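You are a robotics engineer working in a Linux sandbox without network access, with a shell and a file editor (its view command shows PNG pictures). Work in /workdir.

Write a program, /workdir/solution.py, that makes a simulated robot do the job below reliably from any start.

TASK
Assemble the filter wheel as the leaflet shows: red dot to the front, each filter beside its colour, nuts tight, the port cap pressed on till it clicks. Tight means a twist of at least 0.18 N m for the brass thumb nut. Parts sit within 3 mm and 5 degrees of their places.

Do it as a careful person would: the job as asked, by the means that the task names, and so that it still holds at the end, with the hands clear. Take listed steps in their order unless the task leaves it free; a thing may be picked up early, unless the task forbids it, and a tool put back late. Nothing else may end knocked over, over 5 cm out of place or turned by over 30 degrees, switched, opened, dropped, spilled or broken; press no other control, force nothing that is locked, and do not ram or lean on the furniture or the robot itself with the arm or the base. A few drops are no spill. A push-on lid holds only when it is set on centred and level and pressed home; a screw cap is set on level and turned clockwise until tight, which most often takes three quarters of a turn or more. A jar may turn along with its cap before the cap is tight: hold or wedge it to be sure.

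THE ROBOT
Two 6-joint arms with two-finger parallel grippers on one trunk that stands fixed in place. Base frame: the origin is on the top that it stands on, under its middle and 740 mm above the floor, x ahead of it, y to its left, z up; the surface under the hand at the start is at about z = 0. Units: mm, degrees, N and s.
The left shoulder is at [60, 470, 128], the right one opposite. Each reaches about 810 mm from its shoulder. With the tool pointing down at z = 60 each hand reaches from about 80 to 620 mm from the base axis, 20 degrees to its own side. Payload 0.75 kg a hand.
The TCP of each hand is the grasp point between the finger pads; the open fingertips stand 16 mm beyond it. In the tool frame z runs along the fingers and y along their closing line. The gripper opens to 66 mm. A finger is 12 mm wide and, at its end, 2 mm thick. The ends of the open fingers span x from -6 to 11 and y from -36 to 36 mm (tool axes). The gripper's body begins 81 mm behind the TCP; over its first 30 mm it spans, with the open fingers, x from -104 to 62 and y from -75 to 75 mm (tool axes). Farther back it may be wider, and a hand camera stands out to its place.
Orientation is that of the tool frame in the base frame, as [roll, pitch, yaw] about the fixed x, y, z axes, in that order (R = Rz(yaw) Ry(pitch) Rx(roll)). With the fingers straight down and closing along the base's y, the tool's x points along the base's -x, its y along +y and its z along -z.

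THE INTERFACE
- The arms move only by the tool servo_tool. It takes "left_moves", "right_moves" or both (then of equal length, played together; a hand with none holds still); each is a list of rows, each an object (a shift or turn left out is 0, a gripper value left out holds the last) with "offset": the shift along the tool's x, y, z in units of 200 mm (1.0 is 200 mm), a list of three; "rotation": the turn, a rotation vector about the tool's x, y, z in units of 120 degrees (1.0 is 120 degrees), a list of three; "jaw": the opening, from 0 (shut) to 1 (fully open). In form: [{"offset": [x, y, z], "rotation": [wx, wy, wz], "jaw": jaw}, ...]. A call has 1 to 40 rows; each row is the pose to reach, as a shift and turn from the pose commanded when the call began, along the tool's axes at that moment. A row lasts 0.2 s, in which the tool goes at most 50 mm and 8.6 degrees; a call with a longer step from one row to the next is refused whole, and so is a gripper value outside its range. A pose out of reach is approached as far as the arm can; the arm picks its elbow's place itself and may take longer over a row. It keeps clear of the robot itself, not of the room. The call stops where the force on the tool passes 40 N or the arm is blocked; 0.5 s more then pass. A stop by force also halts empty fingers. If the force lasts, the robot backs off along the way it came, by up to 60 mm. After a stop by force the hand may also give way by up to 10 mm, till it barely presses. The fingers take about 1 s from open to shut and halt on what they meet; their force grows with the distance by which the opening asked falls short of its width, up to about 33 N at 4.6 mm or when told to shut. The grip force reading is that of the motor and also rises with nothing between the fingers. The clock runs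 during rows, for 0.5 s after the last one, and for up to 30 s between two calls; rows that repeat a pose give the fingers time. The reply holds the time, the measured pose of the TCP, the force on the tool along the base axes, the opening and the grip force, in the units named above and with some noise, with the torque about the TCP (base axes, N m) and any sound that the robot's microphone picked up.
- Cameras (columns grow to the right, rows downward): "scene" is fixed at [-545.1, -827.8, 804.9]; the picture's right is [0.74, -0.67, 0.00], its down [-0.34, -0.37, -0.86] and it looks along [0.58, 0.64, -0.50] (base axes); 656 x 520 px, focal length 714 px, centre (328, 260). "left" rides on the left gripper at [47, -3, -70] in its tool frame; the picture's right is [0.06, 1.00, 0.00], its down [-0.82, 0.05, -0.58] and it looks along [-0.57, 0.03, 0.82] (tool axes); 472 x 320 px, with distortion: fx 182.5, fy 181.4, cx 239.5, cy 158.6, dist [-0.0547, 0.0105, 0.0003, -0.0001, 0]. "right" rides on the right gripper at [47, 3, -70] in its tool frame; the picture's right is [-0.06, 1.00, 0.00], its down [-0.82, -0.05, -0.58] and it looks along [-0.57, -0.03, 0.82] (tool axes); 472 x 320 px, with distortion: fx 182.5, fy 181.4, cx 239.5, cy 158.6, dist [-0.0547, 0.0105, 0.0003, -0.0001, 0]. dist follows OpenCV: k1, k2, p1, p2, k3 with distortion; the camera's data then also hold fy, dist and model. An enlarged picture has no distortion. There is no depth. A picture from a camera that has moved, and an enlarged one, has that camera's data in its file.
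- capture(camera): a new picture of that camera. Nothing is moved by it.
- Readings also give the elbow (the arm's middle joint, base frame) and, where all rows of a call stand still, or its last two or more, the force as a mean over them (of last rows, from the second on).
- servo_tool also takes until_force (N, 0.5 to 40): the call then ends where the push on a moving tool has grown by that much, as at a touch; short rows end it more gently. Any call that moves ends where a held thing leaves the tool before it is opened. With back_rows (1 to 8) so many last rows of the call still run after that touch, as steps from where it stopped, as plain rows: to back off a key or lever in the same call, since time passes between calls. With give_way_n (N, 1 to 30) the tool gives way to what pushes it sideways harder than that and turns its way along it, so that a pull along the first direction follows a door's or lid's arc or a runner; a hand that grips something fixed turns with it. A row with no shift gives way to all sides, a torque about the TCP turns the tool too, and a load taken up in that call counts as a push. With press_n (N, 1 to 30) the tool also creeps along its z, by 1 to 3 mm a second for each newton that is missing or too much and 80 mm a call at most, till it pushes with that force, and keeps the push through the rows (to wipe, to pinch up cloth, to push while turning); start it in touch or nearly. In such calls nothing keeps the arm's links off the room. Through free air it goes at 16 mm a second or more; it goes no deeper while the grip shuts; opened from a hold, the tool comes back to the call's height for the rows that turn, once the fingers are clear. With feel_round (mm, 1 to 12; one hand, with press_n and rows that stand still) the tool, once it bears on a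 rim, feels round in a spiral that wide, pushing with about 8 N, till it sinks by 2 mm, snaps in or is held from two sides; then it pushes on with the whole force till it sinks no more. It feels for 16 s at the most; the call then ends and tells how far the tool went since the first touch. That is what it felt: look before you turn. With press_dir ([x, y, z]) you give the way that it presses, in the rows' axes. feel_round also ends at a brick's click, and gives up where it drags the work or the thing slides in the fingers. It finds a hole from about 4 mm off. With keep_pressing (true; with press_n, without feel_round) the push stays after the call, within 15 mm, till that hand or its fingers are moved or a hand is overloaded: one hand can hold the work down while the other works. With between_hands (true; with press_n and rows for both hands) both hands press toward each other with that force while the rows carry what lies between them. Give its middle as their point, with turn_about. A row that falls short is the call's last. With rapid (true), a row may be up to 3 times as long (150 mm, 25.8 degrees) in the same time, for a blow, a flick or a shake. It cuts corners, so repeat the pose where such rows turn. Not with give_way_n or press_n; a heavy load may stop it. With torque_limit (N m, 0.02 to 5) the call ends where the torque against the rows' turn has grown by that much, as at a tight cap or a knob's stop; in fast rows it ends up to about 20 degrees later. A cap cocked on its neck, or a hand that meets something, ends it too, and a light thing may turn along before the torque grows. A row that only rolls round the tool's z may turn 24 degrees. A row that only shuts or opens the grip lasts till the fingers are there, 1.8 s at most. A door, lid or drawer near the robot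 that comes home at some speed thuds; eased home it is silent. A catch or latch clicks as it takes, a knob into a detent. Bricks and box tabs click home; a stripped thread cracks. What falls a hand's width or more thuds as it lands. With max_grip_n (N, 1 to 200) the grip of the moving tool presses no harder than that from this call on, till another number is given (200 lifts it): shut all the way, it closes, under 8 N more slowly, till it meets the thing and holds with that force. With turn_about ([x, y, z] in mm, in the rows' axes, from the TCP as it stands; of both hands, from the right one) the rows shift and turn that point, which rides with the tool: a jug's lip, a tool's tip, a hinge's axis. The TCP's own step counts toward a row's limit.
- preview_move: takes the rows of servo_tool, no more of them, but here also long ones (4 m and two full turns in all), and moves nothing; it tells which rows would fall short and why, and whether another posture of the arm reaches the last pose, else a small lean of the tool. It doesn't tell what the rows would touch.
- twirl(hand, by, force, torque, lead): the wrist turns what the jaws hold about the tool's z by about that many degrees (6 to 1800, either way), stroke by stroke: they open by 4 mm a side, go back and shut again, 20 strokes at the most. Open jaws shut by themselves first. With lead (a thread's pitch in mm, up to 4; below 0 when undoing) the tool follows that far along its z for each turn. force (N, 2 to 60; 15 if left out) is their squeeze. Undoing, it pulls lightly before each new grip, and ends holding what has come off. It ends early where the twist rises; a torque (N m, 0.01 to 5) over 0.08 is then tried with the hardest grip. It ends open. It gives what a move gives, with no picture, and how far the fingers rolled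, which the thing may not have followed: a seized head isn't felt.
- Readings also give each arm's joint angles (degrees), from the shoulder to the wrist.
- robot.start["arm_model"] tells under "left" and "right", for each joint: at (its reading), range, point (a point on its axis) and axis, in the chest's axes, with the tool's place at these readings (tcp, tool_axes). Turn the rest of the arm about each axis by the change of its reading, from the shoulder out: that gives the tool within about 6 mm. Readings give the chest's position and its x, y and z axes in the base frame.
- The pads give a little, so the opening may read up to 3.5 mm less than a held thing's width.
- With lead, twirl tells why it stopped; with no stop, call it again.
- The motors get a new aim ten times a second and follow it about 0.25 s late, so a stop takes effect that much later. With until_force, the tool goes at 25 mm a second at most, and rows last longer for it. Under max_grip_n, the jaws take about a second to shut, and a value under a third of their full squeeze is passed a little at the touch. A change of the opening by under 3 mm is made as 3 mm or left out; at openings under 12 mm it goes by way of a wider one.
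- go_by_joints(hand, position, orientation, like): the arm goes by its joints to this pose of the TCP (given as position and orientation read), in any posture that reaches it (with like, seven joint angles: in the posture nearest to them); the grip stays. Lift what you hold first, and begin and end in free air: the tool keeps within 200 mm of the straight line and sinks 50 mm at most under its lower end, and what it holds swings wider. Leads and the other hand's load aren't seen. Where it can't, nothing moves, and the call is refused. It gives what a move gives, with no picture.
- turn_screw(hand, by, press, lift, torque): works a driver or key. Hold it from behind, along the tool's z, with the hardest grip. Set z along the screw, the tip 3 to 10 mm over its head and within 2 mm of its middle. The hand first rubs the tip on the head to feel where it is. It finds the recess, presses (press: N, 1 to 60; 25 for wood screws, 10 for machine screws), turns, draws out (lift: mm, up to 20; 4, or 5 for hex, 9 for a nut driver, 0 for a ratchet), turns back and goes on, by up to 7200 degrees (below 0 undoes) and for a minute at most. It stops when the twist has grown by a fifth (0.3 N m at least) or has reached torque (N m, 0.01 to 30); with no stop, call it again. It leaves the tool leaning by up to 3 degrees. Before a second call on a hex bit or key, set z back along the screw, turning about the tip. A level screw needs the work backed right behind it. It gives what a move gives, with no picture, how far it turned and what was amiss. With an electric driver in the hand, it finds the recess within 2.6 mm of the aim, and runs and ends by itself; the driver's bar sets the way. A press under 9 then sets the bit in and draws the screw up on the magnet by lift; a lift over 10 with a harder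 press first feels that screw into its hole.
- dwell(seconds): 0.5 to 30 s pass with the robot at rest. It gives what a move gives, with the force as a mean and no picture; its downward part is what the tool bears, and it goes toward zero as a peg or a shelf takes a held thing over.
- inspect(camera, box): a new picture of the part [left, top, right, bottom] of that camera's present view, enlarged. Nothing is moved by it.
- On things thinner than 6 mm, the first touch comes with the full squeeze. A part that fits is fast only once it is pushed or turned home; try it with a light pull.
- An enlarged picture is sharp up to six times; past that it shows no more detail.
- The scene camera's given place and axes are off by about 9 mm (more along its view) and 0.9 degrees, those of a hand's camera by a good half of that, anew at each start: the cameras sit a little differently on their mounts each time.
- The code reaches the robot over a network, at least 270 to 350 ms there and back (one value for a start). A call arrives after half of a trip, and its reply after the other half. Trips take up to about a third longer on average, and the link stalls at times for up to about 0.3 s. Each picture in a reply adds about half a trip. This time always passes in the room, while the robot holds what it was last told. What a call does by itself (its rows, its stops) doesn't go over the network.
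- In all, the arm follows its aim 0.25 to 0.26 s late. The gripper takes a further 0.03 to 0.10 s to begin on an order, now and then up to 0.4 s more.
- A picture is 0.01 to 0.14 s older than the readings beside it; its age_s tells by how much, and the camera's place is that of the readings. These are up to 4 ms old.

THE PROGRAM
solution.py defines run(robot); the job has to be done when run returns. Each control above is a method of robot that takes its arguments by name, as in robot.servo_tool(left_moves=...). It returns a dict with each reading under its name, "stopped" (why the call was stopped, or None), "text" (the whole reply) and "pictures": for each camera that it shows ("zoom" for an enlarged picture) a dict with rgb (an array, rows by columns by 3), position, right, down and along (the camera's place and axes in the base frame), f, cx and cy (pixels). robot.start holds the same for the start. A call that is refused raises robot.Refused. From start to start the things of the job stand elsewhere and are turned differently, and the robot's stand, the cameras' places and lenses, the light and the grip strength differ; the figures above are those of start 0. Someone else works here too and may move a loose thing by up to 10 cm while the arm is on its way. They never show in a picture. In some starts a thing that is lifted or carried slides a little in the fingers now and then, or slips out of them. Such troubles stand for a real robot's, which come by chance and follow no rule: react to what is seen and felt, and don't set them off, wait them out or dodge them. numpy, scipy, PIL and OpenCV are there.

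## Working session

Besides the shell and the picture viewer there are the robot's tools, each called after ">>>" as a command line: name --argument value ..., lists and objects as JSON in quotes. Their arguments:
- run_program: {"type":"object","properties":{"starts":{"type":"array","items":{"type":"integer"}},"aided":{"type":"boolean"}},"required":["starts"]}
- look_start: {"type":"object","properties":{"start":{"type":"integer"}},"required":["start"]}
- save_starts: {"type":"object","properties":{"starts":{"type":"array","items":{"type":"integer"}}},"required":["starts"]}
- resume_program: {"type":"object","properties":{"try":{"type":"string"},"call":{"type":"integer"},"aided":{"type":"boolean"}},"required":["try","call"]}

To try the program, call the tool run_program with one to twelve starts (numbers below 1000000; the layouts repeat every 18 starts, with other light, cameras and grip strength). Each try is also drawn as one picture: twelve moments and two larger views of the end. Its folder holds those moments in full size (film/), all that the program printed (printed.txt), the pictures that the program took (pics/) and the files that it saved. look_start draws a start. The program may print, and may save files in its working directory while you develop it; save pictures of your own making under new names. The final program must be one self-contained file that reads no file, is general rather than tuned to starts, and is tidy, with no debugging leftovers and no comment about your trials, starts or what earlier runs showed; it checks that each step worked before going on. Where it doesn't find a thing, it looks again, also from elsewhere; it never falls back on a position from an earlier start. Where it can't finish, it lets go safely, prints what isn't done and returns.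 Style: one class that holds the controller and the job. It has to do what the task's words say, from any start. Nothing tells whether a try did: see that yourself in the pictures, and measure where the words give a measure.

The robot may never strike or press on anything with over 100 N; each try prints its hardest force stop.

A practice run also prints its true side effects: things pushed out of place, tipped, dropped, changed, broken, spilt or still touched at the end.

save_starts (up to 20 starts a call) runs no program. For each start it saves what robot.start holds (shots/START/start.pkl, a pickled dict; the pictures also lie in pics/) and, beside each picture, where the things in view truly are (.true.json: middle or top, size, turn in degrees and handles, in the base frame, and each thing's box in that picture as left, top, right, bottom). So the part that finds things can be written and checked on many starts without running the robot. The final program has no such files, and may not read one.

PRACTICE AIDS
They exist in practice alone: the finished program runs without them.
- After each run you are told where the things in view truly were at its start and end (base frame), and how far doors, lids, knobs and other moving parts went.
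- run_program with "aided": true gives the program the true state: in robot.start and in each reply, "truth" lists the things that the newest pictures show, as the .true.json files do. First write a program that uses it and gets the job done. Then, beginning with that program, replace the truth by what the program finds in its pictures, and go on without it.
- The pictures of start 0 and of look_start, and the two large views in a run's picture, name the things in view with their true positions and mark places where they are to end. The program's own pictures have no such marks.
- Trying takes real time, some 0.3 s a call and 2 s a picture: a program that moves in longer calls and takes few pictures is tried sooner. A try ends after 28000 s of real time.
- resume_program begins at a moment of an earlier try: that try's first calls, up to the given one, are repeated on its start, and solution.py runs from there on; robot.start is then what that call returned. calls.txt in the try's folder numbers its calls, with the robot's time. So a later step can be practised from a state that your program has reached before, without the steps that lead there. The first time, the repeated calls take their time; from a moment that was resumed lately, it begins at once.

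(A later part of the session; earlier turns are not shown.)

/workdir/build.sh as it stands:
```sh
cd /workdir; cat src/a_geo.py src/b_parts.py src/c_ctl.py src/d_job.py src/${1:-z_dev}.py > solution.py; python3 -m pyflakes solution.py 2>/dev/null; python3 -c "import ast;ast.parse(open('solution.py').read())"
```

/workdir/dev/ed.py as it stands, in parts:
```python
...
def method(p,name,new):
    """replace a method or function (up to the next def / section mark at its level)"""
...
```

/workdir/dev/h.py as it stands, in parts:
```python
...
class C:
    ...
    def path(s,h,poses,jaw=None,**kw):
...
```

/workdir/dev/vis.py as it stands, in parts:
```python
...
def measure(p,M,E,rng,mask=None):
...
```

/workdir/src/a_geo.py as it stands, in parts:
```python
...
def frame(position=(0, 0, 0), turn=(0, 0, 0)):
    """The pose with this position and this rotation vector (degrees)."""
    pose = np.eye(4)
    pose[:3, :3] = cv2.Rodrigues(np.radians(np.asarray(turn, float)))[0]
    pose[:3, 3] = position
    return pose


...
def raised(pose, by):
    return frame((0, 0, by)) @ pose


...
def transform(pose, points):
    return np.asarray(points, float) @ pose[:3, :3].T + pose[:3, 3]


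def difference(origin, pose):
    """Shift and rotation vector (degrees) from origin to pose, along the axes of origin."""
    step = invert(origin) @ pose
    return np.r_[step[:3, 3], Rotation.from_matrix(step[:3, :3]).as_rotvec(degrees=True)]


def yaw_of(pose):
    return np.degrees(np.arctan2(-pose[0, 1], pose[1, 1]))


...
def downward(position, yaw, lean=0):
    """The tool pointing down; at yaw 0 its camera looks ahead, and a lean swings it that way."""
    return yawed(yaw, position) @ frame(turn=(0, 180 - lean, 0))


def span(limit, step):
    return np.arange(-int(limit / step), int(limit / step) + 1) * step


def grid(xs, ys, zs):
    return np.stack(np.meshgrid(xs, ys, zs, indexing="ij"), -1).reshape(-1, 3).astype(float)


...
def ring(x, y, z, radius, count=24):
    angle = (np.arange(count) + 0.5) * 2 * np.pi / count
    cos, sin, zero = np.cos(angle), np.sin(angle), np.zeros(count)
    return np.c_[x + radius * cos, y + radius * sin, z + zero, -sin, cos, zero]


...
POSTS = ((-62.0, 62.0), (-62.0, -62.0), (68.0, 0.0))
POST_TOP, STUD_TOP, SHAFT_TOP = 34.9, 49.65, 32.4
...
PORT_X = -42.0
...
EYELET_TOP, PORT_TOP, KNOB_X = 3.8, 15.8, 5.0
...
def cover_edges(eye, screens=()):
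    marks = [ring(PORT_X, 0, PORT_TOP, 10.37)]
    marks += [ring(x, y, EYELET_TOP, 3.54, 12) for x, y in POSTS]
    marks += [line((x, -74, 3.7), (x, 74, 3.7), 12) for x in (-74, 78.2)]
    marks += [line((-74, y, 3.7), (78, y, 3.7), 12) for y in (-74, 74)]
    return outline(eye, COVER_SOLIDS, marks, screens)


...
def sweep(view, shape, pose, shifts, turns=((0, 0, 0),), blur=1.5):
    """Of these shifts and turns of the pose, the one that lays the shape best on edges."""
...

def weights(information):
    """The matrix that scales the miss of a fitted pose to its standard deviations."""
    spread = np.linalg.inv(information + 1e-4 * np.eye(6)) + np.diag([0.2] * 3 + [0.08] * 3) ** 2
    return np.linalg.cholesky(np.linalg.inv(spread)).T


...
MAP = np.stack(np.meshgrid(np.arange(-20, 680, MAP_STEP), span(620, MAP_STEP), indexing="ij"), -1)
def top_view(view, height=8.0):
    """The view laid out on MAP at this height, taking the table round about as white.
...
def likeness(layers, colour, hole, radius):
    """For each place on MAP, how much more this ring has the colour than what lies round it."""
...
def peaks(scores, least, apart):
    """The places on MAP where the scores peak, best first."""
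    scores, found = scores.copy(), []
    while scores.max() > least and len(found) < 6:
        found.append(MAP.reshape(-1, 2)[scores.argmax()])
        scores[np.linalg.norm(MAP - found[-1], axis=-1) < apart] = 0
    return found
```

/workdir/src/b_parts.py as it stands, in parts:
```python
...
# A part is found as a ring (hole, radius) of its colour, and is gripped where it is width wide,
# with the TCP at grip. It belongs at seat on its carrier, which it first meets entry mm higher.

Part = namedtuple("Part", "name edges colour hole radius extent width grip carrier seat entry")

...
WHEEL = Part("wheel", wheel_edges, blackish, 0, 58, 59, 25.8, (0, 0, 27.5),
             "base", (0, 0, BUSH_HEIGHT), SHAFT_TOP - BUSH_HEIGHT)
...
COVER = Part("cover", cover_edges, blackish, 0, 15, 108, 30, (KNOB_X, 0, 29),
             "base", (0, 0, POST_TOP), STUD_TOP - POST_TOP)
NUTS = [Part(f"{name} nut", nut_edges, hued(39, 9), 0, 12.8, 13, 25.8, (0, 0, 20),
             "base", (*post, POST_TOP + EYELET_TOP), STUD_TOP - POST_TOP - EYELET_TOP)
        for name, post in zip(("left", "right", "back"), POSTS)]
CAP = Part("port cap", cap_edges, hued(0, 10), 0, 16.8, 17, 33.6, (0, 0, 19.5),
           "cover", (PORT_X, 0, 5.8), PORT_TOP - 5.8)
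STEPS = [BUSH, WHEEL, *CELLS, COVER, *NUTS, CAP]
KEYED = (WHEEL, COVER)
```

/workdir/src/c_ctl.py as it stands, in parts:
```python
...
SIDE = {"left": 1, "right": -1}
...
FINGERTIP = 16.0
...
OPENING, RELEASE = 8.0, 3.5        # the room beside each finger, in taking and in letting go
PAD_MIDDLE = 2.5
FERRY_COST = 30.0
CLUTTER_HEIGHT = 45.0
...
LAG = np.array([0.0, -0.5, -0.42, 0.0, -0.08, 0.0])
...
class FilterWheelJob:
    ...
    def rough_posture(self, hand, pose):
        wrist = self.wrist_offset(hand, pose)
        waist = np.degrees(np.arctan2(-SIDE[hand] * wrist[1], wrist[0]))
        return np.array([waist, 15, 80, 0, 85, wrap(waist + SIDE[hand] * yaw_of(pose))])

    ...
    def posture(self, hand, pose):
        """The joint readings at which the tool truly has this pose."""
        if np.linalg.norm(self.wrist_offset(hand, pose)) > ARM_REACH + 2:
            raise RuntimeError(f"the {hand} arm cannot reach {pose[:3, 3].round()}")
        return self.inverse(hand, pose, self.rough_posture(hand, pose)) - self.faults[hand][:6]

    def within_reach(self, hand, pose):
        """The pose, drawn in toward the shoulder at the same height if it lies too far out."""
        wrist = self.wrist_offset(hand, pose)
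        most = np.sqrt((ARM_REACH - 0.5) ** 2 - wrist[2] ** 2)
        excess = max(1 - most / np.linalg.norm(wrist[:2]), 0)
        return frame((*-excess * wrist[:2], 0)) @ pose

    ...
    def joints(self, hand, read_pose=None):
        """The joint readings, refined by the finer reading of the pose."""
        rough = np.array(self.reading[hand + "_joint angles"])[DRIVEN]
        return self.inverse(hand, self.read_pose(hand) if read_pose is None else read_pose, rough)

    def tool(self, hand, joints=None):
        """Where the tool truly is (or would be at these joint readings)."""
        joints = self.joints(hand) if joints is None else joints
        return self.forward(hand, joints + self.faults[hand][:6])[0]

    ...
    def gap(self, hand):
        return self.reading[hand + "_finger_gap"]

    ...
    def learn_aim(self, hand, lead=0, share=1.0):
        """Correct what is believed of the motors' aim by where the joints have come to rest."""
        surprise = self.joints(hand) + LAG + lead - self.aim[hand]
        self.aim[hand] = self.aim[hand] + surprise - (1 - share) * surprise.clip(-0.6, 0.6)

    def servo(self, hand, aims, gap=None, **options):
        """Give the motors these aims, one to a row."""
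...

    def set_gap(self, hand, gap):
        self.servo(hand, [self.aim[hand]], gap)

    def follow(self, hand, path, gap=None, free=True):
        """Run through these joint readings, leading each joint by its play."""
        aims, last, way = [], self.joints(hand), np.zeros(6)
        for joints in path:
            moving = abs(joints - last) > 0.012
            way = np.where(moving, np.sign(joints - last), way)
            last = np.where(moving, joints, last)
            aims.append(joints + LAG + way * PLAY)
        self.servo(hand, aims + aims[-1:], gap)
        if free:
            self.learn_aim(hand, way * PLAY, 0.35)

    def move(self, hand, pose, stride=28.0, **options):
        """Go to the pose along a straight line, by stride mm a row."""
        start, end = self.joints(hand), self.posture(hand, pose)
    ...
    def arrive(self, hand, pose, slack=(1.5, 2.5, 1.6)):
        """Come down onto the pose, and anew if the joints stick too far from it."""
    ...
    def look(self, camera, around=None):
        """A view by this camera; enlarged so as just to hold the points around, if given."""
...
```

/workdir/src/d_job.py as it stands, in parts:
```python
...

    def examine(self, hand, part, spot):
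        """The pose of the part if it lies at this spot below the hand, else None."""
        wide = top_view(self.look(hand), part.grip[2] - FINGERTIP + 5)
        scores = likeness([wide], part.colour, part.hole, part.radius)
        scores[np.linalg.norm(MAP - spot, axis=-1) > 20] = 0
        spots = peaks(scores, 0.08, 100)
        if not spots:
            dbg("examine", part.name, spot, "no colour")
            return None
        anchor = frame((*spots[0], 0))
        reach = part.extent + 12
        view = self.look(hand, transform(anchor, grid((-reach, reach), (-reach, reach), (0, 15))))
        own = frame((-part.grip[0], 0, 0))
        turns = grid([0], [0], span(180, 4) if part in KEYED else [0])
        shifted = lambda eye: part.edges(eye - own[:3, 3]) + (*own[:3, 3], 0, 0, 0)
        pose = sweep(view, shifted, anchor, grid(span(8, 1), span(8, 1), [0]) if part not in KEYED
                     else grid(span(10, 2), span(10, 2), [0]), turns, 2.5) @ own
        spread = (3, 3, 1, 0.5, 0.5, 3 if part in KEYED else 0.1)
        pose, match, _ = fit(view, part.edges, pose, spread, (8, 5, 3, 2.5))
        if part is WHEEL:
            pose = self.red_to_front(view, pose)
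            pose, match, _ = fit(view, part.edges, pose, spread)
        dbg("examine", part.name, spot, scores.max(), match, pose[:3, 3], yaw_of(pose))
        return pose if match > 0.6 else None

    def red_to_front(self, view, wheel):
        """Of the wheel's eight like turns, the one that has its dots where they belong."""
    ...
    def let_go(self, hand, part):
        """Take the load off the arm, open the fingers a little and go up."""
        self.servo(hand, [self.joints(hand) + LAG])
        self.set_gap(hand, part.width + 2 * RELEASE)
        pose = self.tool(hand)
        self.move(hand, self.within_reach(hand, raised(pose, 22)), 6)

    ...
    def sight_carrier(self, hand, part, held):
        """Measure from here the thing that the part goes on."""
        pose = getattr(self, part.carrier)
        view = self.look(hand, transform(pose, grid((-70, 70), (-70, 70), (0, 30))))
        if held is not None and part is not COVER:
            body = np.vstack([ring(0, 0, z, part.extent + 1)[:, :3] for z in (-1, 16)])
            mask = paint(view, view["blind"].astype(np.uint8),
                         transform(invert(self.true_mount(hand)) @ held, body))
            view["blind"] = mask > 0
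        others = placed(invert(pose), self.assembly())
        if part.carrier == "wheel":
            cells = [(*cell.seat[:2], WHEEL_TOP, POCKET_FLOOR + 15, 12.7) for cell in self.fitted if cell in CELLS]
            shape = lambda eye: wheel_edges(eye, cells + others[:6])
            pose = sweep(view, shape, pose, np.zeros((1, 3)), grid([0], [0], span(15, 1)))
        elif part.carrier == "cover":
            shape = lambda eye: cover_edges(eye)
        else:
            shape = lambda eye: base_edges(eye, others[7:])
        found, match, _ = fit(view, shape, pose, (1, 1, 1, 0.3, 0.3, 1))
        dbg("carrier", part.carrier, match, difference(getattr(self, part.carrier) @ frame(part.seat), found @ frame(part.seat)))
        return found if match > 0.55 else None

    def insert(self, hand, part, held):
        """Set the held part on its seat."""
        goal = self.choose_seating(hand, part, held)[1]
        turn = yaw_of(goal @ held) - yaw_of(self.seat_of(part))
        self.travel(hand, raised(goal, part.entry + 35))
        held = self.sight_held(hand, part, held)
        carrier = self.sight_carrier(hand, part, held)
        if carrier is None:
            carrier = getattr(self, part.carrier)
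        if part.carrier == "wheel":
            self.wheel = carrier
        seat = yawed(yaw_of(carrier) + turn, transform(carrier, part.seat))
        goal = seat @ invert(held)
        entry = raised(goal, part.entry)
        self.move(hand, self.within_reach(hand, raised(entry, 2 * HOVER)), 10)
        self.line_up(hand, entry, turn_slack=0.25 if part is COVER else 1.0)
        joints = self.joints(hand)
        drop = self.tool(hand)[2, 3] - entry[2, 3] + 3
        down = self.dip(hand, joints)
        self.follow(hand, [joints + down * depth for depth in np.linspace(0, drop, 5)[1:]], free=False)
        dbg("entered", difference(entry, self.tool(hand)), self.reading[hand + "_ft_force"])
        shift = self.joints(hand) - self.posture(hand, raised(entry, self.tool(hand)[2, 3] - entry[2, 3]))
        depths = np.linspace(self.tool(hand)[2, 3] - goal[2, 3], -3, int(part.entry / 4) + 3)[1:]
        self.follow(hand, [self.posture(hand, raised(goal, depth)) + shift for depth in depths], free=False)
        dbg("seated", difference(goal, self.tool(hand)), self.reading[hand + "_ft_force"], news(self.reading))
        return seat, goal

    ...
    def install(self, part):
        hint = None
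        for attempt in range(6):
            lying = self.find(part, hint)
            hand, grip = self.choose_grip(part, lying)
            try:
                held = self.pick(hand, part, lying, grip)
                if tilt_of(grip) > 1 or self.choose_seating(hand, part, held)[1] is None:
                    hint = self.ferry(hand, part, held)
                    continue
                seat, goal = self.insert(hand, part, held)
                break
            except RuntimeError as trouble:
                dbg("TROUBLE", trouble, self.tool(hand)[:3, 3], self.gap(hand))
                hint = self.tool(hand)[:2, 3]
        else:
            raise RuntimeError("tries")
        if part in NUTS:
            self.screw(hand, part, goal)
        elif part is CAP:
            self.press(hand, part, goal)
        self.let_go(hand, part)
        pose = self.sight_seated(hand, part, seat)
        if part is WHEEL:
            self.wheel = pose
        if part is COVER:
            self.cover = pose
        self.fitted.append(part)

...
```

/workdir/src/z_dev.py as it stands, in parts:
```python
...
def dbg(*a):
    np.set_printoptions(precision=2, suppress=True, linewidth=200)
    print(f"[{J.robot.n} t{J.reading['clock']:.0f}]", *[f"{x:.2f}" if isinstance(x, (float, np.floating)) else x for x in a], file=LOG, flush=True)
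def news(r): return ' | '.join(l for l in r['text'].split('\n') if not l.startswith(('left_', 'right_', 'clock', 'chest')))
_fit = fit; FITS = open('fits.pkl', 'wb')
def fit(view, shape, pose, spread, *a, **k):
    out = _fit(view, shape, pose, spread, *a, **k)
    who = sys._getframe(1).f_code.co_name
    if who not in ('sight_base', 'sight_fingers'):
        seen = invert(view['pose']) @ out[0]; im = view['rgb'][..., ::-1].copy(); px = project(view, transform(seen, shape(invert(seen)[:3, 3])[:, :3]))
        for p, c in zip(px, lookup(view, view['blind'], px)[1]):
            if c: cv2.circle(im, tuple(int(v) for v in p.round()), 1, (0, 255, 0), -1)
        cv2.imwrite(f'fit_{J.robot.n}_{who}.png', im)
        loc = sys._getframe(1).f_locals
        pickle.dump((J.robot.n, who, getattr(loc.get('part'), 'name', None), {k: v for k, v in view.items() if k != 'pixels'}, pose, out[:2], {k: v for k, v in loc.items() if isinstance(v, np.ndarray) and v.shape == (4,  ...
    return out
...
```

View /tmp/m.png

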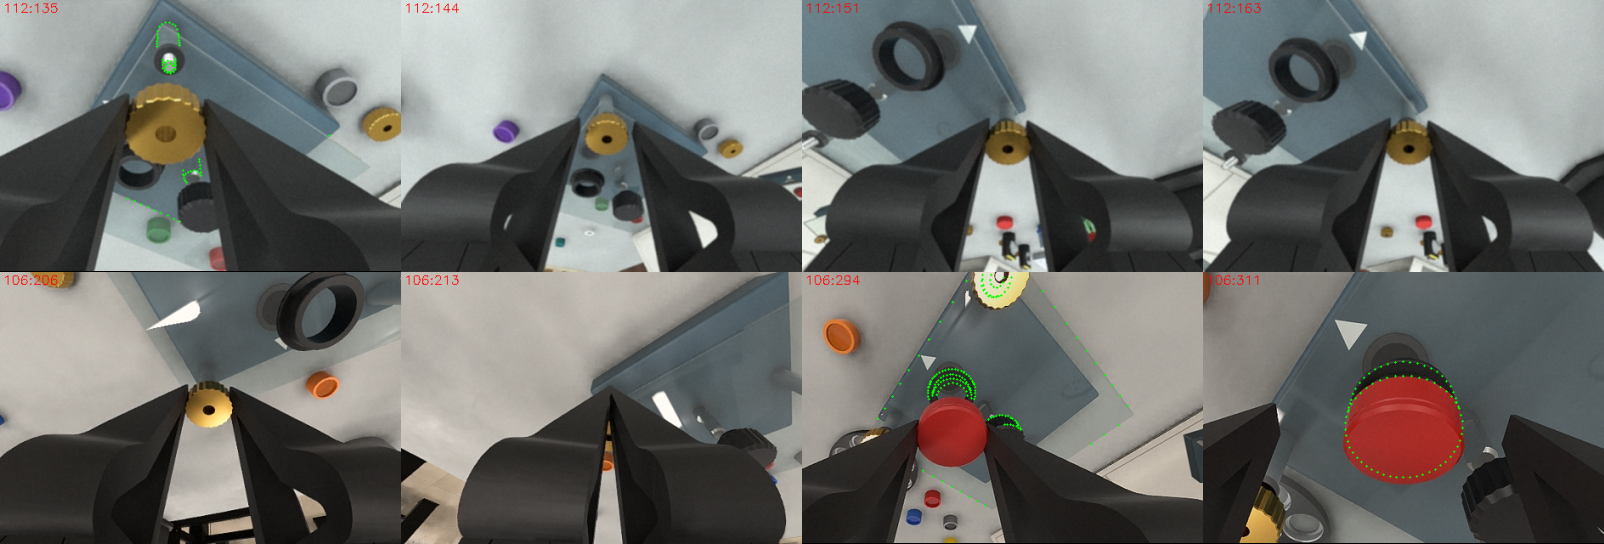

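```bash
cd /workdir && python3 - <<'E'
import sys; sys.path.insert(0,'dev'); from ed import *
sub('b_parts','''with the TCP at grip. It belongs at seat on its carrier, which it first meets entry mm higher.''',
'''with the TCP at grip. It belongs at seat on its carrier, which it first meets entry mm higher;
# rest mm above its seat it stops, till it is screwed or pressed home.''')
sub('b_parts','''Part = namedtuple("Part", "name edges colour hole radius extent width grip carrier seat entry")''',
'''Part = namedtuple("Part", "name edges colour hole radius extent width grip carrier seat entry rest",
                  defaults=[0.0])''')
sub('b_parts','''STUD_TOP - POST_TOP - EYELET_TOP)''','''STUD_TOP - POST_TOP - EYELET_TOP, 6.0)''')
sub('b_parts','''PORT_TOP - 5.8)''','''PORT_TOP - 5.8, 6.0)''')
sub('c_ctl','''    def set_gap(self, hand, gap):
        self.servo(hand, [self.aim[hand]], gap)
''','''    def set_gap(self, hand, gap):
        self.servo(hand, [self.aim[hand]], gap)

    def relax(self, hand):
        """Aim at where the arm is, so that it neither pushes nor creeps on."""
        self.servo(hand, [self.joints(hand) + LAG])

    def roll(self, hand, angle, step, **options):
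        """Turn the hand clockwise about its own axis. Gives the twist that it then meets."""
        angles = np.linspace(0, angle, int(abs(angle) / step) + 2)[1:]
        rows = [{"rotation": [0, 0, float(angle) / 120]} for angle in angles]
        self.reading = self.robot.servo_tool(**{hand + "_moves": rows}, **options)
        self.aim[hand] = self.aim[hand] - SIDE[hand] * angle * np.eye(6)[5]
        if self.reading["stopped"]:
            self.learn_aim(hand)
        return self.reading[hand + "_ft_torque"][2]
''')
sub('d_job','''        self.servo(hand, [self.joints(hand) + LAG])
        self.set_gap(hand, part.width + 2 * RELEASE)
''','''        self.relax(hand)
        self.set_gap(hand, part.width + 2 * RELEASE)
''')
sub('d_job','''np.linspace(self.tool(hand)[2, 3] - goal[2, 3], -3, int(part.entry / 4) + 3)[1:]''','''np.linspace(self.tool(hand)[2, 3] - goal[2, 3], part.rest - 3, int(part.entry / 4) + 3)[1:]''')
sub('a_geo','''def weights(information):''','''def measure(view, shape, pose, doubt, turn_doubt, spread):
    """Fit a shape that stands within doubt mm and turn_doubt degrees of the pose."""
    pixel = np.linalg.norm(view["pose"][:3, 3] - pose[:3, 3]) / view["f"]
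    for shift, turn, blur in ((max(doubt / 6, 3 * pixel), 4.0, 2.5), (pixel, 0.5, 1.2)):
        shifts = grid(span(doubt, shift), span(doubt, shift), [0])
        pose = sweep(view, shape, pose, shifts, grid([0], [0], span(turn_doubt, turn)), blur)
        doubt, turn_doubt = 1.2 * shift, min(turn_doubt, 3)
    return fit(view, shape, pose, spread, (4, 3, 2.5, 2.5))[:2]


def weights(information):''')
method('d_job','examine','''
    def examine(self, hand, part, spot):
        """The pose of the part if it lies at this spot below the hand, else None."""
        wide = top_view(self.look(hand), part.grip[2] - FINGERTIP + 5)
        scores = likeness([wide], part.colour, part.hole, part.radius)
        scores[np.linalg.norm(MAP - spot, axis=-1) > 20] = 0
        spots = peaks(scores, 0.08, 100)
        if not spots:
            dbg("examine", part.name, spot, "no colour")
            return None
        anchor = frame((*spots[0], 0))
        reach = part.extent + 12
        view = self.look(hand, transform(anchor, grid((-reach, reach), (-reach, reach), (0, 15))))
        spread = (3, 3, 1, 0.5, 0.5, 3 if part in KEYED else 0.1)
        fits = []
        for x in (KNOB_X, PORT_X) if part is COVER else (0,):
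            pose, match = measure(view, lambda eye: part.edges(eye + (x, 0, 0)) - x * np.eye(6)[0],
                                  anchor, 10, 180 * (part in KEYED), spread)
            fits.append((pose @ frame((-x, 0, 0)), match))
        pose, match = max(fits, key=lambda option: option[1])
        if part is WHEEL:
            pose, match = measure(view, part.edges, self.red_to_front(view, pose), 2, 2, spread)
        dbg("examine", part.name, spot, scores.max(), match, pose[:3, 3], yaw_of(pose))
        return pose if match > 0.6 else None
''')
sub('z_dev','''    who = sys._getframe(1).f_code.co_name
''','''    fr = sys._getframe(1); fr = fr.f_back if fr.f_code.co_name == 'measure' else fr; who = fr.f_code.co_name
''')
sub('z_dev','''loc = sys._getframe(1).f_locals''','''loc = fr.f_locals''')
method('d_job','screw','''
    def screw(self, hand, part, seat):
        """Turn the nut down stroke by stroke, till it takes the twist."""
        spot = transform(seat, (0, 0, NUT_GRIP))
        waist = self.rough_posture(hand, downward(spot, 0))[0]
        start = downward(spot, STROKE / 2 - SIDE[hand] * waist) @ frame((-0.7, 0, 0))
        turned = 0
        self.relax(hand)
        for _ in range(14):
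            self.set_gap(hand, part.width + 10)
            self.roll(hand, SIDE[hand] * (self.joints(hand)[5] - self.posture(hand, start)[5]), 22)
            if (abs(difference(start, self.tool(hand))[:3]) > 1.4).any():
                self.arrive(hand, start, (1.2, 1.2, 1.2))
                self.relax(hand)
            self.set_gap(hand, 0)
            before = self.joints(hand)[5]; miss = difference(start, self.tool(hand))[:3]
            twist = self.roll(hand, 10, 3)
            if twist < 0.15:
                twist = self.roll(hand, STROKE - 10, 10, torque_limit=0.12)
            else:
                twists = [twist] + [self.roll(hand, 1.5, 3) for _ in range(4)]
                dbg("tight", round(turned), twists, self.gap(hand), difference(start, self.tool(hand))[:3], news(self.reading))
                break
            turned += abs(self.joints(hand)[5] - before)
            dbg("stroke", round(turned), miss, twist, self.gap(hand), difference(start, self.tool(hand))[:3], (self.reading["stopped"] or "")[:60])
        self.set_gap(hand, part.width + 10)
''')
method('d_job','press','''
    def press(self, hand, part, seat):
        """Press the cap home with the fingertips."""
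        self.let_go(hand, part)
        top = downward(transform(seat, (0, 0, 12 + part.rest + FINGERTIP)), yaw_of(self.tool(hand))) @ frame((-3.4, 0, 0))
        self.move(hand, self.within_reach(hand, raised(top, 14)), gap=14)
        self.arrive(hand, raised(top, 3), (1.5, 1.5, 3))
        for force in (8, 14, 20, 25, 30):
            self.servo(hand, [self.aim[hand]] * 8, press_n=force)
            self.learn_aim(hand)
            dbg("press", force, difference(top, self.tool(hand)), self.reading[hand + "_ft_force"], news(self.reading))
            if "click" in self.reading["text"]:
                break
''')
sub('d_job','''            self.screw(hand, part, goal)''','''            self.screw(hand, part, seat)''')
sub('d_job','''            self.press(hand, part, goal)''','''            self.press(hand, part, seat)''')
sub('c_ctl','''PAD_MIDDLE = 2.5''','''PAD_MIDDLE = 2.5
NUT_GRIP, STROKE = 21.5, 300.0''')
sub('z_dev',"""('left_', 'right_', 'clock', 'chest')""","""('left', 'right', 'clock', 'chest')""")
sub('d_job','''            shape = lambda eye: cover_edges(eye)''','''            shape = lambda eye: cover_edges(eye, [(x, y, EYELET_TOP, 18, 13.5) for x, y in POSTS])''')
sub('a_geo','''    marks += [ring(x, y, EYELET_TOP, 3.54, 12) for x, y in POSTS]
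''','''    marks += [ring(x, y, EYELET_TOP, 3.54, 12) for x, y in POSTS]
''')
E
sh build.sh; rm -rf runs/00[2-7]*
```

```text
(no output)
```

>>> run_program --starts '[108,109,111,115,117,120]'

```text
start 108: the program ran to its end; ended at 1580 s after 857 calls; force stops 0; side effects: none; picture: runs/018_start108/film.png
truly, at the start (base frame, mm): thrust bush middle [86.0, 71.0, 5.0], turned 100.0 degrees; pocket wheel middle [311.0, -110.0, 11.0], turned -8.0 degrees; red filter cell middle [448.0, 153.0, 8.0], turned -43.0 degrees; orange filter cell middle [153.0, 42.0, 8.0], turned -167.0 degrees; yellow filter cell middle [384.0, -358.0, 8.0], turned 164.0 degrees; green filter cell middle [427.0, -34.0, 8.0], turned 69.0 degrees; teal filter cell middle [175.0, -139.0, 8.0], turned 147.0 degrees; blue filter cell middle [454.0, -117.0, 8.0], turned -176.0 degrees; purple filter cell middle [452.0, 19.0, 8.0], turned 36.0 degrees; grey filter cell middle [117.0, -210.0, 8.0], turned 13.0 degrees; clear wheel cover middle [165.0, 233.0, 13.0], turned 154.0 degrees; brass thumb nut middle [400.0, 187.0, 7.0], turned -99.0 degrees; brass thumb nut middle [349.0, 239.0, 7.0], turned -92.0 degrees; brass thumb nut middle [317.0, 374.0, 7.0], turned -89.0 degrees; port cap middle [381.0, 314.0, 6.0], turned -68.0 degrees; filter wheel leaflet middle [599.0, 75.0, 133.0], turned -90.0 degrees
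truly, at the end (base frame, mm): pocket wheel middle [305.0, 75.0, 47.0], turned -85.0 degrees; red filter cell middle [263.0, 71.0, 46.0], turned -40.0 degrees; orange filter cell middle [278.0, 43.0, 46.0], turned 157.0 degrees; yellow filter cell middle [308.0, 33.0, 46.0], turned 168.0 degrees; green filter cell middle [337.0, 48.0, 46.0], turned 75.0 degrees; teal filter cell middle [347.0, 78.0, 46.0], turned -129.0 degrees; blue filter cell middle [332.0, 106.0, 46.0], turned -142.0 degrees; purple filter cell middle [302.0, 116.0, 46.0], turned 129.0 degrees; grey filter cell middle [273.0, 101.0, 46.0], turned 9.0 degrees; clear wheel cover middle [307.0, 74.0, 75.0], turned -90.0 degrees; brass thumb nut middle [243.0, 137.0, 73.0], turned -86.0 degrees; brass thumb nut middle [243.0, 13.0, 73.0], turned -124.0 degrees; brass thumb nut middle [373.0, 75.0, 73.0], turned -87.0 degrees; port cap middle [263.0, 74.0, 75.0], turned -80.0 degrees; beam splitter head middle [310.0, 425.0, 21.0], turned -90.0 degrees; diode laser head middle [224.0, 505.0, 21.0], turned -90.0 degrees
15 cpu 38

start 109: the program ran to its end; ended at 1553 s after 866 calls; force stops 0; side effects: none; picture: runs/018_start109/film.png
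truly, at the start (base frame, mm): thrust bush middle [466.0, 34.0, 5.0], turned -103.0 degrees; pocket wheel middle [248.0, -110.0, 11.0], turned 132.0 degrees; red filter cell middle [389.0, -85.0, 8.0], turned -80.0 degrees; orange filter cell middle [467.0, -165.0, 8.0], turned 99.0 degrees; yellow filter cell middle [131.0, -249.0, 8.0], turned 106.0 degrees; green filter cell middle [361.0, 170.0, 8.0], turned 172.0 degrees; teal filter cell middle [383.0, -192.0, 8.0], turned -151.0 degrees; blue filter cell middle [370.0, -265.0, 8.0], turned 175.0 degrees; purple filter cell middle [436.0, 169.0, 8.0], turned -116.0 degrees; grey filter cell middle [456.0, -237.0, 8.0], turned -118.0 degrees; clear wheel cover middle [138.0, 221.0, 13.0], turned 37.0 degrees; brass thumb nut middle [350.0, 283.0, 7.0], turned -98.0 degrees; brass thumb nut middle [390.0, 225.0, 7.0], turned -119.0 degrees; brass thumb nut middle [299.0, 269.0, 7.0], turned -89.0 degrees; port cap middle [356.0, 346.0, 6.0], turned -115.0 degrees; filter wheel leaflet middle [602.0, 64.0, 133.0], turned -91.0 degrees
truly, at the end (base frame, mm): pocket wheel middle [305.0, 75.0, 47.0], turned -90.0 degrees; red filter cell middle [263.0, 74.0, 46.0], turned -137.0 degrees; orange filter cell middle [276.0, 45.0, 46.0], turned 131.0 degrees; yellow filter cell middle [305.0, 33.0, 46.0], turned 25.0 degrees; green filter cell middle [335.0, 45.0, 46.0], turned 115.0 degrees; teal filter cell middle [347.0, 75.0, 46.0], turned 116.0 degrees; blue filter cell middle [335.0, 104.0, 46.0], turned -85.0 degrees; purple filter cell middle [305.0, 116.0, 46.0], turned -56.0 degrees; grey filter cell middle [275.0, 104.0, 46.0], turned -148.0 degrees; clear wheel cover middle [308.0, 74.0, 75.0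], turned -90.0 degrees; brass thumb nut middle [373.0, 75.0, 73.0], turned -112.0 degrees; brass thumb nut middle [243.0, 137.0, 73.0], turned -143.0 degrees; brass thumb nut middle [243.0, 13.0, 73.0], turned -147.0 degrees; port cap middle [264.0, 74.0, 75.0], turned -177.0 degrees; beam splitter head middle [310.0, 425.0, 21.0], turned -90.0 degrees; screen clip middle [225.0, 420.0, 13.0], turned -90.0 degrees
15 cpu 38

start 111: the program ran to its end; ended at 1792 s after 1028 calls; force stops 0; side effects: none; picture: runs/018_start111/film.png
truly, at the start (base frame, mm): thrust bush middle [459.0, -274.0, 5.0], turned 119.0 degrees; pocket wheel middle [306.0, -140.0, 11.0], turned -75.0 degrees; red filter cell middle [156.0, 90.0, 8.0], turned -16.0 degrees; orange filter cell middle [186.0, -274.0, 8.0], turned 29.0 degrees; yellow filter cell middle [300.0, -341.0, 8.0], turned 7.0 degrees; green filter cell middle [389.0, -245.0, 8.0], turned -149.0 degrees; teal filter cell middle [553.0, -215.0, 8.0], turned -48.0 degrees; blue filter cell middle [442.0, -129.0, 8.0], turned 149.0 degrees; purple filter cell middle [453.0, 21.0, 8.0], turned 68.0 degrees; grey filter cell middle [452.0, 99.0, 8.0], turned 84.0 degrees; clear wheel cover middle [137.0, 241.0, 13.0], turned -167.0 degrees; brass thumb nut middle [283.0, 179.0, 7.0], turned -7.0 degrees; brass thumb nut middle [270.0, 295.0, 7.0], turned 41.0 degrees; brass thumb nut middle [418.0, 367.0, 7.0], turned -75.0 degrees; port cap middle [428.0, 230.0, 6.0], turned -118.0 degrees; filter wheel leaflet middle [599.0, 75.0, 133.0], turned -90.0 degrees
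truly, at the end (base frame, mm): pocket wheel middle [305.0, 75.0, 47.0], turned -90.0 degrees; red filter cell middle [263.0, 74.0, 46.0], turned -47.0 degrees; orange filter cell middle [276.0, 45.0, 46.0], turned 68.0 degrees; yellow filter cell middle [305.0, 33.0, 46.0], turned -23.0 degrees; green filter cell middle [335.0, 45.0, 46.0], turned -176.0 degrees; teal filter cell middle [347.0, 75.0, 46.0], turned 157.0 degrees; blue filter cell middle [335.0, 104.0, 46.0], turned 137.0 degrees; purple filter cell middle [305.0, 116.0, 46.0], turned 113.0 degrees; grey filter cell middle [276.0, 104.0, 46.0], turned 34.0 degrees; clear wheel cover middle [307.0, 74.0, 75.0], turned -90.0 degrees; brass thumb nut middle [243.0, 13.0, 73.0], turned -13.0 degrees; brass thumb nut middle [243.0, 137.0, 73.0], turned 25.0 degrees; brass thumb nut middle [373.0, 75.0, 73.0], turned -106.0 degrees; port cap middle [263.0, 74.0, 75.0], turned -159.0 degrees; beam splitter head middle [310.0, 425.0, 21.0], turned -90.0 degrees; screen clip middle [225.0, 420.0, 13.0], turned -90.0 degrees
15 cpu 42

start 115: the program ran to its end; ended at 1518 s after 843 calls; force stops 0; side effects: none; picture: runs/018_start115/film.png
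truly, at the start (base frame, mm): thrust bush middle [492.0, -393.0, 5.0], turned 82.0 degrees; pocket wheel middle [179.0, -180.0, 11.0], turned -52.0 degrees; red filter cell middle [392.0, -176.0, 8.0], turned 48.0 degrees; orange filter cell middle [137.0, -334.0, 8.0], turned 19.0 degrees; yellow filter cell middle [430.0, -252.0, 8.0], turned -161.0 degrees; green filter cell middle [159.0, 59.0, 8.0], turned -111.0 degrees; teal filter cell middle [223.0, -368.0, 8.0], turned -132.0 degrees; blue filter cell middle [440.0, -35.0, 8.0], turned 53.0 degrees; purple filter cell middle [341.0, -374.0, 8.0], turned -175.0 degrees; grey filter cell middle [390.0, 79.0, 8.0], turned -129.0 degrees; clear wheel cover middle [270.0, 175.0, 13.0], turned -92.0 degrees; brass thumb nut middle [423.0, 26.0, 7.0], turned 132.0 degrees; brass thumb nut middle [457.0, 120.0, 7.0], turned -106.0 degrees; brass thumb nut middle [424.0, 223.0, 7.0], turned -77.0 degrees; port cap middle [407.0, 173.0, 6.0], turned -98.0 degrees; beam splitter head middle [310.0, 405.0, 21.0], turned -90.0 degrees
truly, at the end (base frame, mm): pocket wheel middle [305.0, -25.0, 47.0], turned -87.0 degrees; red filter cell middle [263.0, -27.0, 46.0], turned 74.0 degrees; orange filter cell middle [277.0, -56.0, 46.0], turned 87.0 degrees; yellow filter cell middle [307.0, -67.0, 46.0], turned -161.0 degrees; green filter cell middle [336.0, -53.0, 46.0], turned -111.0 degrees; teal filter cell middle [347.0, -24.0, 46.0], turned -99.0 degrees; blue filter cell middle [333.0, 6.0, 46.0], turned 86.0 degrees; purple filter cell middle [303.0, 16.0, 46.0], turned 178.0 degrees; grey filter cell middle [274.0, 3.0, 46.0], turned -165.0 degrees; clear wheel cover middle [308.0, -25.0, 75.0], turned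 -90.0 degrees; brass thumb nut middle [243.0, -87.0, 73.0], turned 19.0 degrees; brass thumb nut middle [243.0, 37.0, 73.0], turned -94.0 degrees; brass thumb nut middle [373.0, -25.0, 73.0], turned -107.0 degrees; port cap middle [264.0, -25.0, 75.0], turned -89.0 degrees; beam splitter head middle [310.0, 405.0, 21.0], turned -90.0 degrees; mirror head middle [396.0, 405.0, 23.0], turned -90.0 degrees
15 cpu 32

start 117: the program ran to its end; ended at 605 s after 378 calls; force stops 0; side effects: none; picture: runs/018_start117/film.png
truly, at the start (base frame, mm): thrust bush middle [127.0, -57.0, 5.0], turned 62.0 degrees; pocket wheel middle [219.0, -314.0, 11.0], turned -51.0 degrees; red filter cell middle [188.0, -190.0, 8.0], turned -37.0 degrees; orange filter cell middle [366.0, -328.0, 8.0], turned 137.0 degrees; yellow filter cell middle [557.0, -403.0, 8.0], turned 86.0 degrees; green filter cell middle [483.0, -381.0, 8.0], turned -5.0 degrees; teal filter cell middle [429.0, -150.0, 8.0], turned 40.0 degrees; blue filter cell middle [180.0, -464.0, 8.0], turned 171.0 degrees; purple filter cell middle [433.0, -271.0, 8.0], turned 179.0 degrees; grey filter cell middle [435.0, 4.0, 8.0], turned 150.0 degrees; clear wheel cover middle [226.0, 64.0, 13.0], turned 175.0 degrees; brass thumb nut middle [340.0, -17.0, 7.0], turned 138.0 degrees; brass thumb nut middle [378.0, 46.0, 7.0], turned -77.0 degrees; brass thumb nut middle [354.0, 148.0, 7.0], turned -71.0 degrees; port cap middle [418.0, 130.0, 6.0], turned -103.0 degrees; beam splitter head middle [310.0, 225.0, 21.0], turned -90.0 degrees
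truly, at the end (base frame, mm): thrust bush middle [305.0, -125.0, 31.0], turned 53.0 degrees; pocket wheel middle [305.0, -125.0, 47.0], turned -87.0 degrees; red filter cell middle [263.0, -127.0, 46.0], turned -14.0 degrees; orange filter cell middle [276.0, -156.0, 46.0], turned 50.0 degrees; yellow filter cell middle [307.0, -167.0, 46.0], turned 145.0 degrees; green filter cell middle [336.0, -153.0, 46.0], turned 116.0 degrees; teal filter cell middle [347.0, -123.0, 46.0], turned 42.0 degrees; blue filter cell middle [180.0, -464.0, 8.0], turned 171.0 degrees; purple filter cell middle [433.0, -271.0, 8.0], turned 179.0 degrees; grey filter cell middle [435.0, 4.0, 8.0], turned 150.0 degrees; clear wheel cover middle [226.0, 64.0, 13.0], turned 175.0 degrees; brass thumb nut middle [340.0, -17.0, 7.0], turned 138.0 degrees; brass thumb nut middle [378.0, 46.0, 7.0], turned -77.0 degrees; brass thumb nut middle [354.0, 148.0, 7.0], turned -71.0 degrees; port cap middle [418.0, 130.0, 6.0], turned -103.0 degrees; diode laser head middle [224.0, 305.0, 21.0], turned -90.0 degrees
t.name); return _install(self, part, *a, **k)
                            ~~~~~~~~^^^^^^^^^^^^^^^^^^^^^
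  File "solution.py", line 1181, in install
    raise RuntimeError("tries")
RuntimeError: tries

7 cpu 20

start 120: the program ran to its end; ended at 1285 s after 717 calls; force stops 0; side effects: none; picture: runs/018_start120/film.png
truly, at the start (base frame, mm): thrust bush middle [443.0, -183.0, 5.0], turned 15.0 degrees; pocket wheel middle [207.0, -218.0, 11.0], turned -168.0 degrees; red filter cell middle [523.0, -455.0, 8.0], turned 67.0 degrees; orange filter cell middle [563.0, -341.0, 8.0], turned 84.0 degrees; yellow filter cell middle [346.0, -198.0, 8.0], turned 4.0 degrees; green filter cell middle [325.0, -321.0, 8.0], turned 131.0 degrees; teal filter cell middle [249.0, -323.0, 8.0], turned 114.0 degrees; blue filter cell middle [429.0, -51.0, 8.0], turned -38.0 degrees; purple filter cell middle [404.0, -251.0, 8.0], turned -83.0 degrees; grey filter cell middle [137.0, -58.0, 8.0], turned -173.0 degrees; clear wheel cover middle [229.0, 101.0, 13.0], turned -49.0 degrees; brass thumb nut middle [399.0, 81.0, 7.0], turned -30.0 degrees; brass thumb nut middle [411.0, 136.0, 7.0], turned 4.0 degrees; brass thumb nut middle [497.0, 176.0, 7.0], turned -69.0 degrees; port cap middle [465.0, 91.0, 6.0], turned -98.0 degrees; beam splitter head middle [310.0, 355.0, 21.0], turned -90.0 degrees
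truly, at the end (base frame, mm): thrust bush middle [305.0, -75.0, 31.0], turned 23.0 degrees; pocket wheel middle [257.0, -75.0, 51.0], turned -83.0 degrees; red filter cell middle [214.0, -60.0, 8.0], turned 173.0 degrees; orange filter cell middle [234.0, -108.0, 39.0], turned -62.0 degrees; yellow filter cell middle [237.0, -366.0, 13.0], turned 108.0 degrees; green filter cell middle [334.0, -104.0, 34.0], turned 135.0 degrees; teal filter cell middle [346.0, -75.0, 34.0], turned 100.0 degrees; blue filter cell middle [336.0, -47.0, 34.0], turned 10.0 degrees; purple filter cell middle [308.0, -27.0, 34.0], turned 103.0 degrees; grey filter cell middle [252.0, -33.0, 47.0], turned 140.0 degrees; clear wheel cover middle [305.0, -76.0, 83.0], turned -90.0 degrees; brass thumb nut middle [337.0, -84.0, 83.0], turned 3.0 degrees; brass thumb nut middle [243.0, -137.0, 74.0], turned 23.0 degrees; brass thumb nut middle [262.0, 15.0, 7.0], turned -133.0 degrees; port cap middle [465.0, 91.0, 6.0], turned -98.0 degrees; filter wheel leaflet middle [599.0, -75.0, 133.0], turned -90.0 degrees
topped: {self.reading['stopped']}")
RuntimeError: the right arm was stopped: stopped in row 3 (right hand): the arm was blocked (hand on something outside); the commanded pose is now the measured one

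13 cpu 33
```

```bash
cd /workdir; for s in 108 109 111 115; do grep -hE 'tight|TROUBLE' runs/018_start$s/dbg.txt | cut -c1-150; grep -hE ' press ' runs/018_start$s/dbg.txt | tail -2 | cut -c1-150; done; grep -E 'stroke' runs/018_start108/dbg.txt | head -9 | cut -c1-150; echo; tail -32 runs/018_start117/dbg.txt | head -9 | cut -c1-200; echo; grep -vE 'arrive|line' runs/018_start120/dbg.txt | head -30 | cut -c1-170
```

```text
[591 t1059] tight 2166 [0.36, 0.43, 0.37, 0.39, 0.3] 24.90 [0.87 0.42 0.15] 
[722 t1317] tight 2177 [0.21, 0.18, 0.18, 0.17, 0.26] 24.60 [0.37 0.37 0.19] 
[811 t1504] tight 2178 [0.24, 0.17, 0.13, 0.21, 0.25] 24.40 [ 0.85  0.35 -0.22] 
[847 t1563] press 25 [-0.51  0.41  4.38  0.1  -1.29 -0.42] [-4.3, 5.6, 27.7] 
[848 t1565] press 30 [-0.56  0.5   4.39  0.1  -1.39 -0.43] [-5.1, 8.0, 31.3] 
[206 t354] TROUBLE the fingers have not got the red cell [395.58 -79.59  21.69] 0.00
[644 t1131] tight 2160 [0.25, 0.2, 0.17, 0.14, 0.2] 24.40 [ 0.67 -0.14 -0.27] 
[731 t1304] tight 2173 [0.24, 0.29, 0.33, 0.35, 0.27] 24.60 [-0.43 -0.21  0.48] 
[822 t1485] tight 2187 [0.25, 0.24, 0.19, 0.17, 0.07] 24.80 [ 1.79  0.22 -1.77] 
[856 t1537] press 25 [ 0.65 -0.07  4.17  0.19 -0.99  0.26] [-3.2, 6.4, 26.0] 
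[857 t1540] press 30 [ 0.61  0.01  4.17  0.28 -1.2   0.17] [-5.0, 10.1, 31.9] 
[600 t1025] tight 2168 [0.26, 0.32, 0.3, 0.29, 0.23] 24.50 [ 0.62 -0.06 -0.05] 
[732 t1260] tight 2231 [0.21, 0.16, 0.15, 0.19, 0.29] 24.50 [-0.04 -0.23 -1.68] 
[1016 t1770] press 25 [-1.59  1.05  4.17  0.13 -1.2  -0.22] [-4.1, 6.8, 27.6] 
[1017 t1773] press 30 [-1.73  1.09  4.19  0.12 -1.4  -0.23] [-5.1, 9.0, 32.9] 
[530 t923] tight 2155 [0.37, 0.37, 0.39, 0.41, 0.43] 24.80 [-0.53 -0.14  1.12] 
[662 t1178] tight 2172 [0.38, 0.41, 0.3, 0.32, 0.32] 24.60 [0.13 0.51 0.01] 
[797 t1438] tight 2175 [0.39, 0.34, 0.38, 0.38, 0.4] 24.60 [1.39 0.63 0.13] 
[833 t1500] press 25 [-0.83 -0.98  3.8   0.62 -1.32 -0.18] [-5.7, 11.8, 29.9] 
[834 t1503] press 30 [-0.9  -1.04  3.8   0.62 -1.32 -0.18] [-5.1, 14.4, 31.6] 
[542 t940] stroke 299 [ 0.25  0.45 -0.42] 0.00 24.40 [0.32 0.55 0.1 ] 
[547 t955] stroke 599 [-0.65  0.34 -0.2 ] 0.00 24.90 [-0.21  1.41  0.37] 
[552 t972] stroke 899 [-1.18  0.17  0.43] -0.02 24.40 [-0.27  1.62  0.94] 
[560 t990] stroke 1198 [ 0.9   0.47 -0.27] 0.01 24.40 [ 0.82 -0.14  0.38] 
[565 t1005] stroke 1497 [0.52 0.18 0.4 ] 0.04 24.90 [0.42 0.37 1.  ] 
[570 t1020] stroke 1797 [0.38 0.39 0.84] 0.00 24.40 [0.46 0.17 1.64] 
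[578 t1039] stroke 2096 [ 0.23  0.72 -0.69] 0.00 24.60 [0.45 0.48 0.18] 
[583 t1049] stroke 2166 [-0.6   0.37  0.16] -0.21 24.40 [-0.36 -1.7   0.33] stopped in row 8 (left hand): the torque grew by the amount 
[646 t1162] stroke 300 [ 0.24  0.23 -0.48] 0.06 24.60 [0.32 0.61 0.08] 

[342 t559] gripped 0.00
[342 t559] TROUBLE the fingers have not got the blue cell [ 190.67 -473.27   63.39] 0.00
[348 t566] examine blue cell [ 190.67 -473.27] 0.98 0.95 [ 181.12 -466.     -0.94] 0.00
[351 t571] arrive [ -5.62  -5.   -50.27   0.17  -1.11   6.5 ]
[353 t573] arrive [ -7.01  -5.37 -48.68   0.27  -1.2    6.38]
[355 t576] arrive [ -6.78  -6.85 -46.89   0.38  -1.39   6.37]
[357 t578] arrive [ -7.14  -8.41 -43.81   0.49  -1.77   6.35]
[359 t580] arrive [ -7.04  -8.41 -43.61   0.49  -1.77   6.34]
[360 t582] gripped 0.00

[82 t149] ==== bush
[86 t155] examine bush [ 444. -186.] 0.85 0.93 [ 443.41 -187.35    0.67] 0.00
[90 t162] gripped 20.50
[95 t170] held 0.98 [ 0.21  0.35 -0.38  0.02  0.05  0.  ] [ 1.88 -0.   17.74]
[96 t170] carrier base 0.89 [ 0.1  -0.3  -0.14  0.09 -0.04  0.01]
[102 t186] entered [-0.46 -0.65  2.05  0.38 -0.03  0.83] [-1.0, -4.4, 2.0]
[103 t189] seated [-5.53 -0.39 -7.11  0.32 -1.63  0.77] [1.3, 2.4, 16.6] 
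[108 t195] check 0.17 [ 0.    0.2  -0.95 -1.26  1.49 -0.  ]
[108 t195] ==== wheel
[114 t203] examine wheel [ 206. -218.] 0.40 0.98 [ 206.64 -220.22    0.07] -78.56
[118 t212] gripped 25.00
[123 t220] held 0.93 [-0.09  0.18 -0.41  0.17  0.24 -0.15] [ 2.79 -0.   27.82]
[124 t220] carrier base 0.00 [0. 0. 0. 0. 0. 0.]
[135 t254] entered [-2.91  0.82 -6.48  0.51 -1.13  0.12] [-3.8, -4.8, 10.7]
[136 t257] seated [-12.17  -0.23 -20.09   2.11  -3.9   -0.14] [0.3, 2.0, 26.7] 
[141 t262] check 0.29 [ 0.1  -0.34  2.2  -4.97 -2.38 -1.51]
[141 t262] ==== red cell
[146 t272] examine red cell [ 518. -456.] no colour
[152 t280] round [ 518. -456.] [array([ 496., -374.])]
[156 t284] examine red cell [ 496. -374.] 0.98 0.99 [ 495.1  -374.43   -0.47] -0.00
[160 t291] gripped 23.70
[165 t301] held 0.81 [ 0.04  0.04 -0.14  0.64  1.81 -0.  ] [ 1.93  0.03 23.05]
[166 t301] carrier wheel 0.16 [  1.1    9.83  -0.27  -0.03  -0.08 -14.39]
[169 t307] entered [-2.4   5.   -1.76  0.06 -0.3  -0.35] [-4.7, -4.3, 7.1]
[170 t309] seated [-5.38  8.18 -1.83 -0.08 -1.2  -0.57] [-1.4, 0.8, 9.4] 
[175 t315] check 0.19 [-0.77  0.4   2.2  -0.16  1.98  0.  ]
[175 t315] ==== orange cell
[182 t327] examine orange cell [ 564. -344.] 0.98 0.99 [ 562.25 -345.05   -0.19] 0.00
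[186 t334] gripped 23.80
[192 t346] held 0.99 [ 0.3  -0.45  0.02  0.44 -0.22 -0.  ] [ 1.17  0.08 21.78]
```

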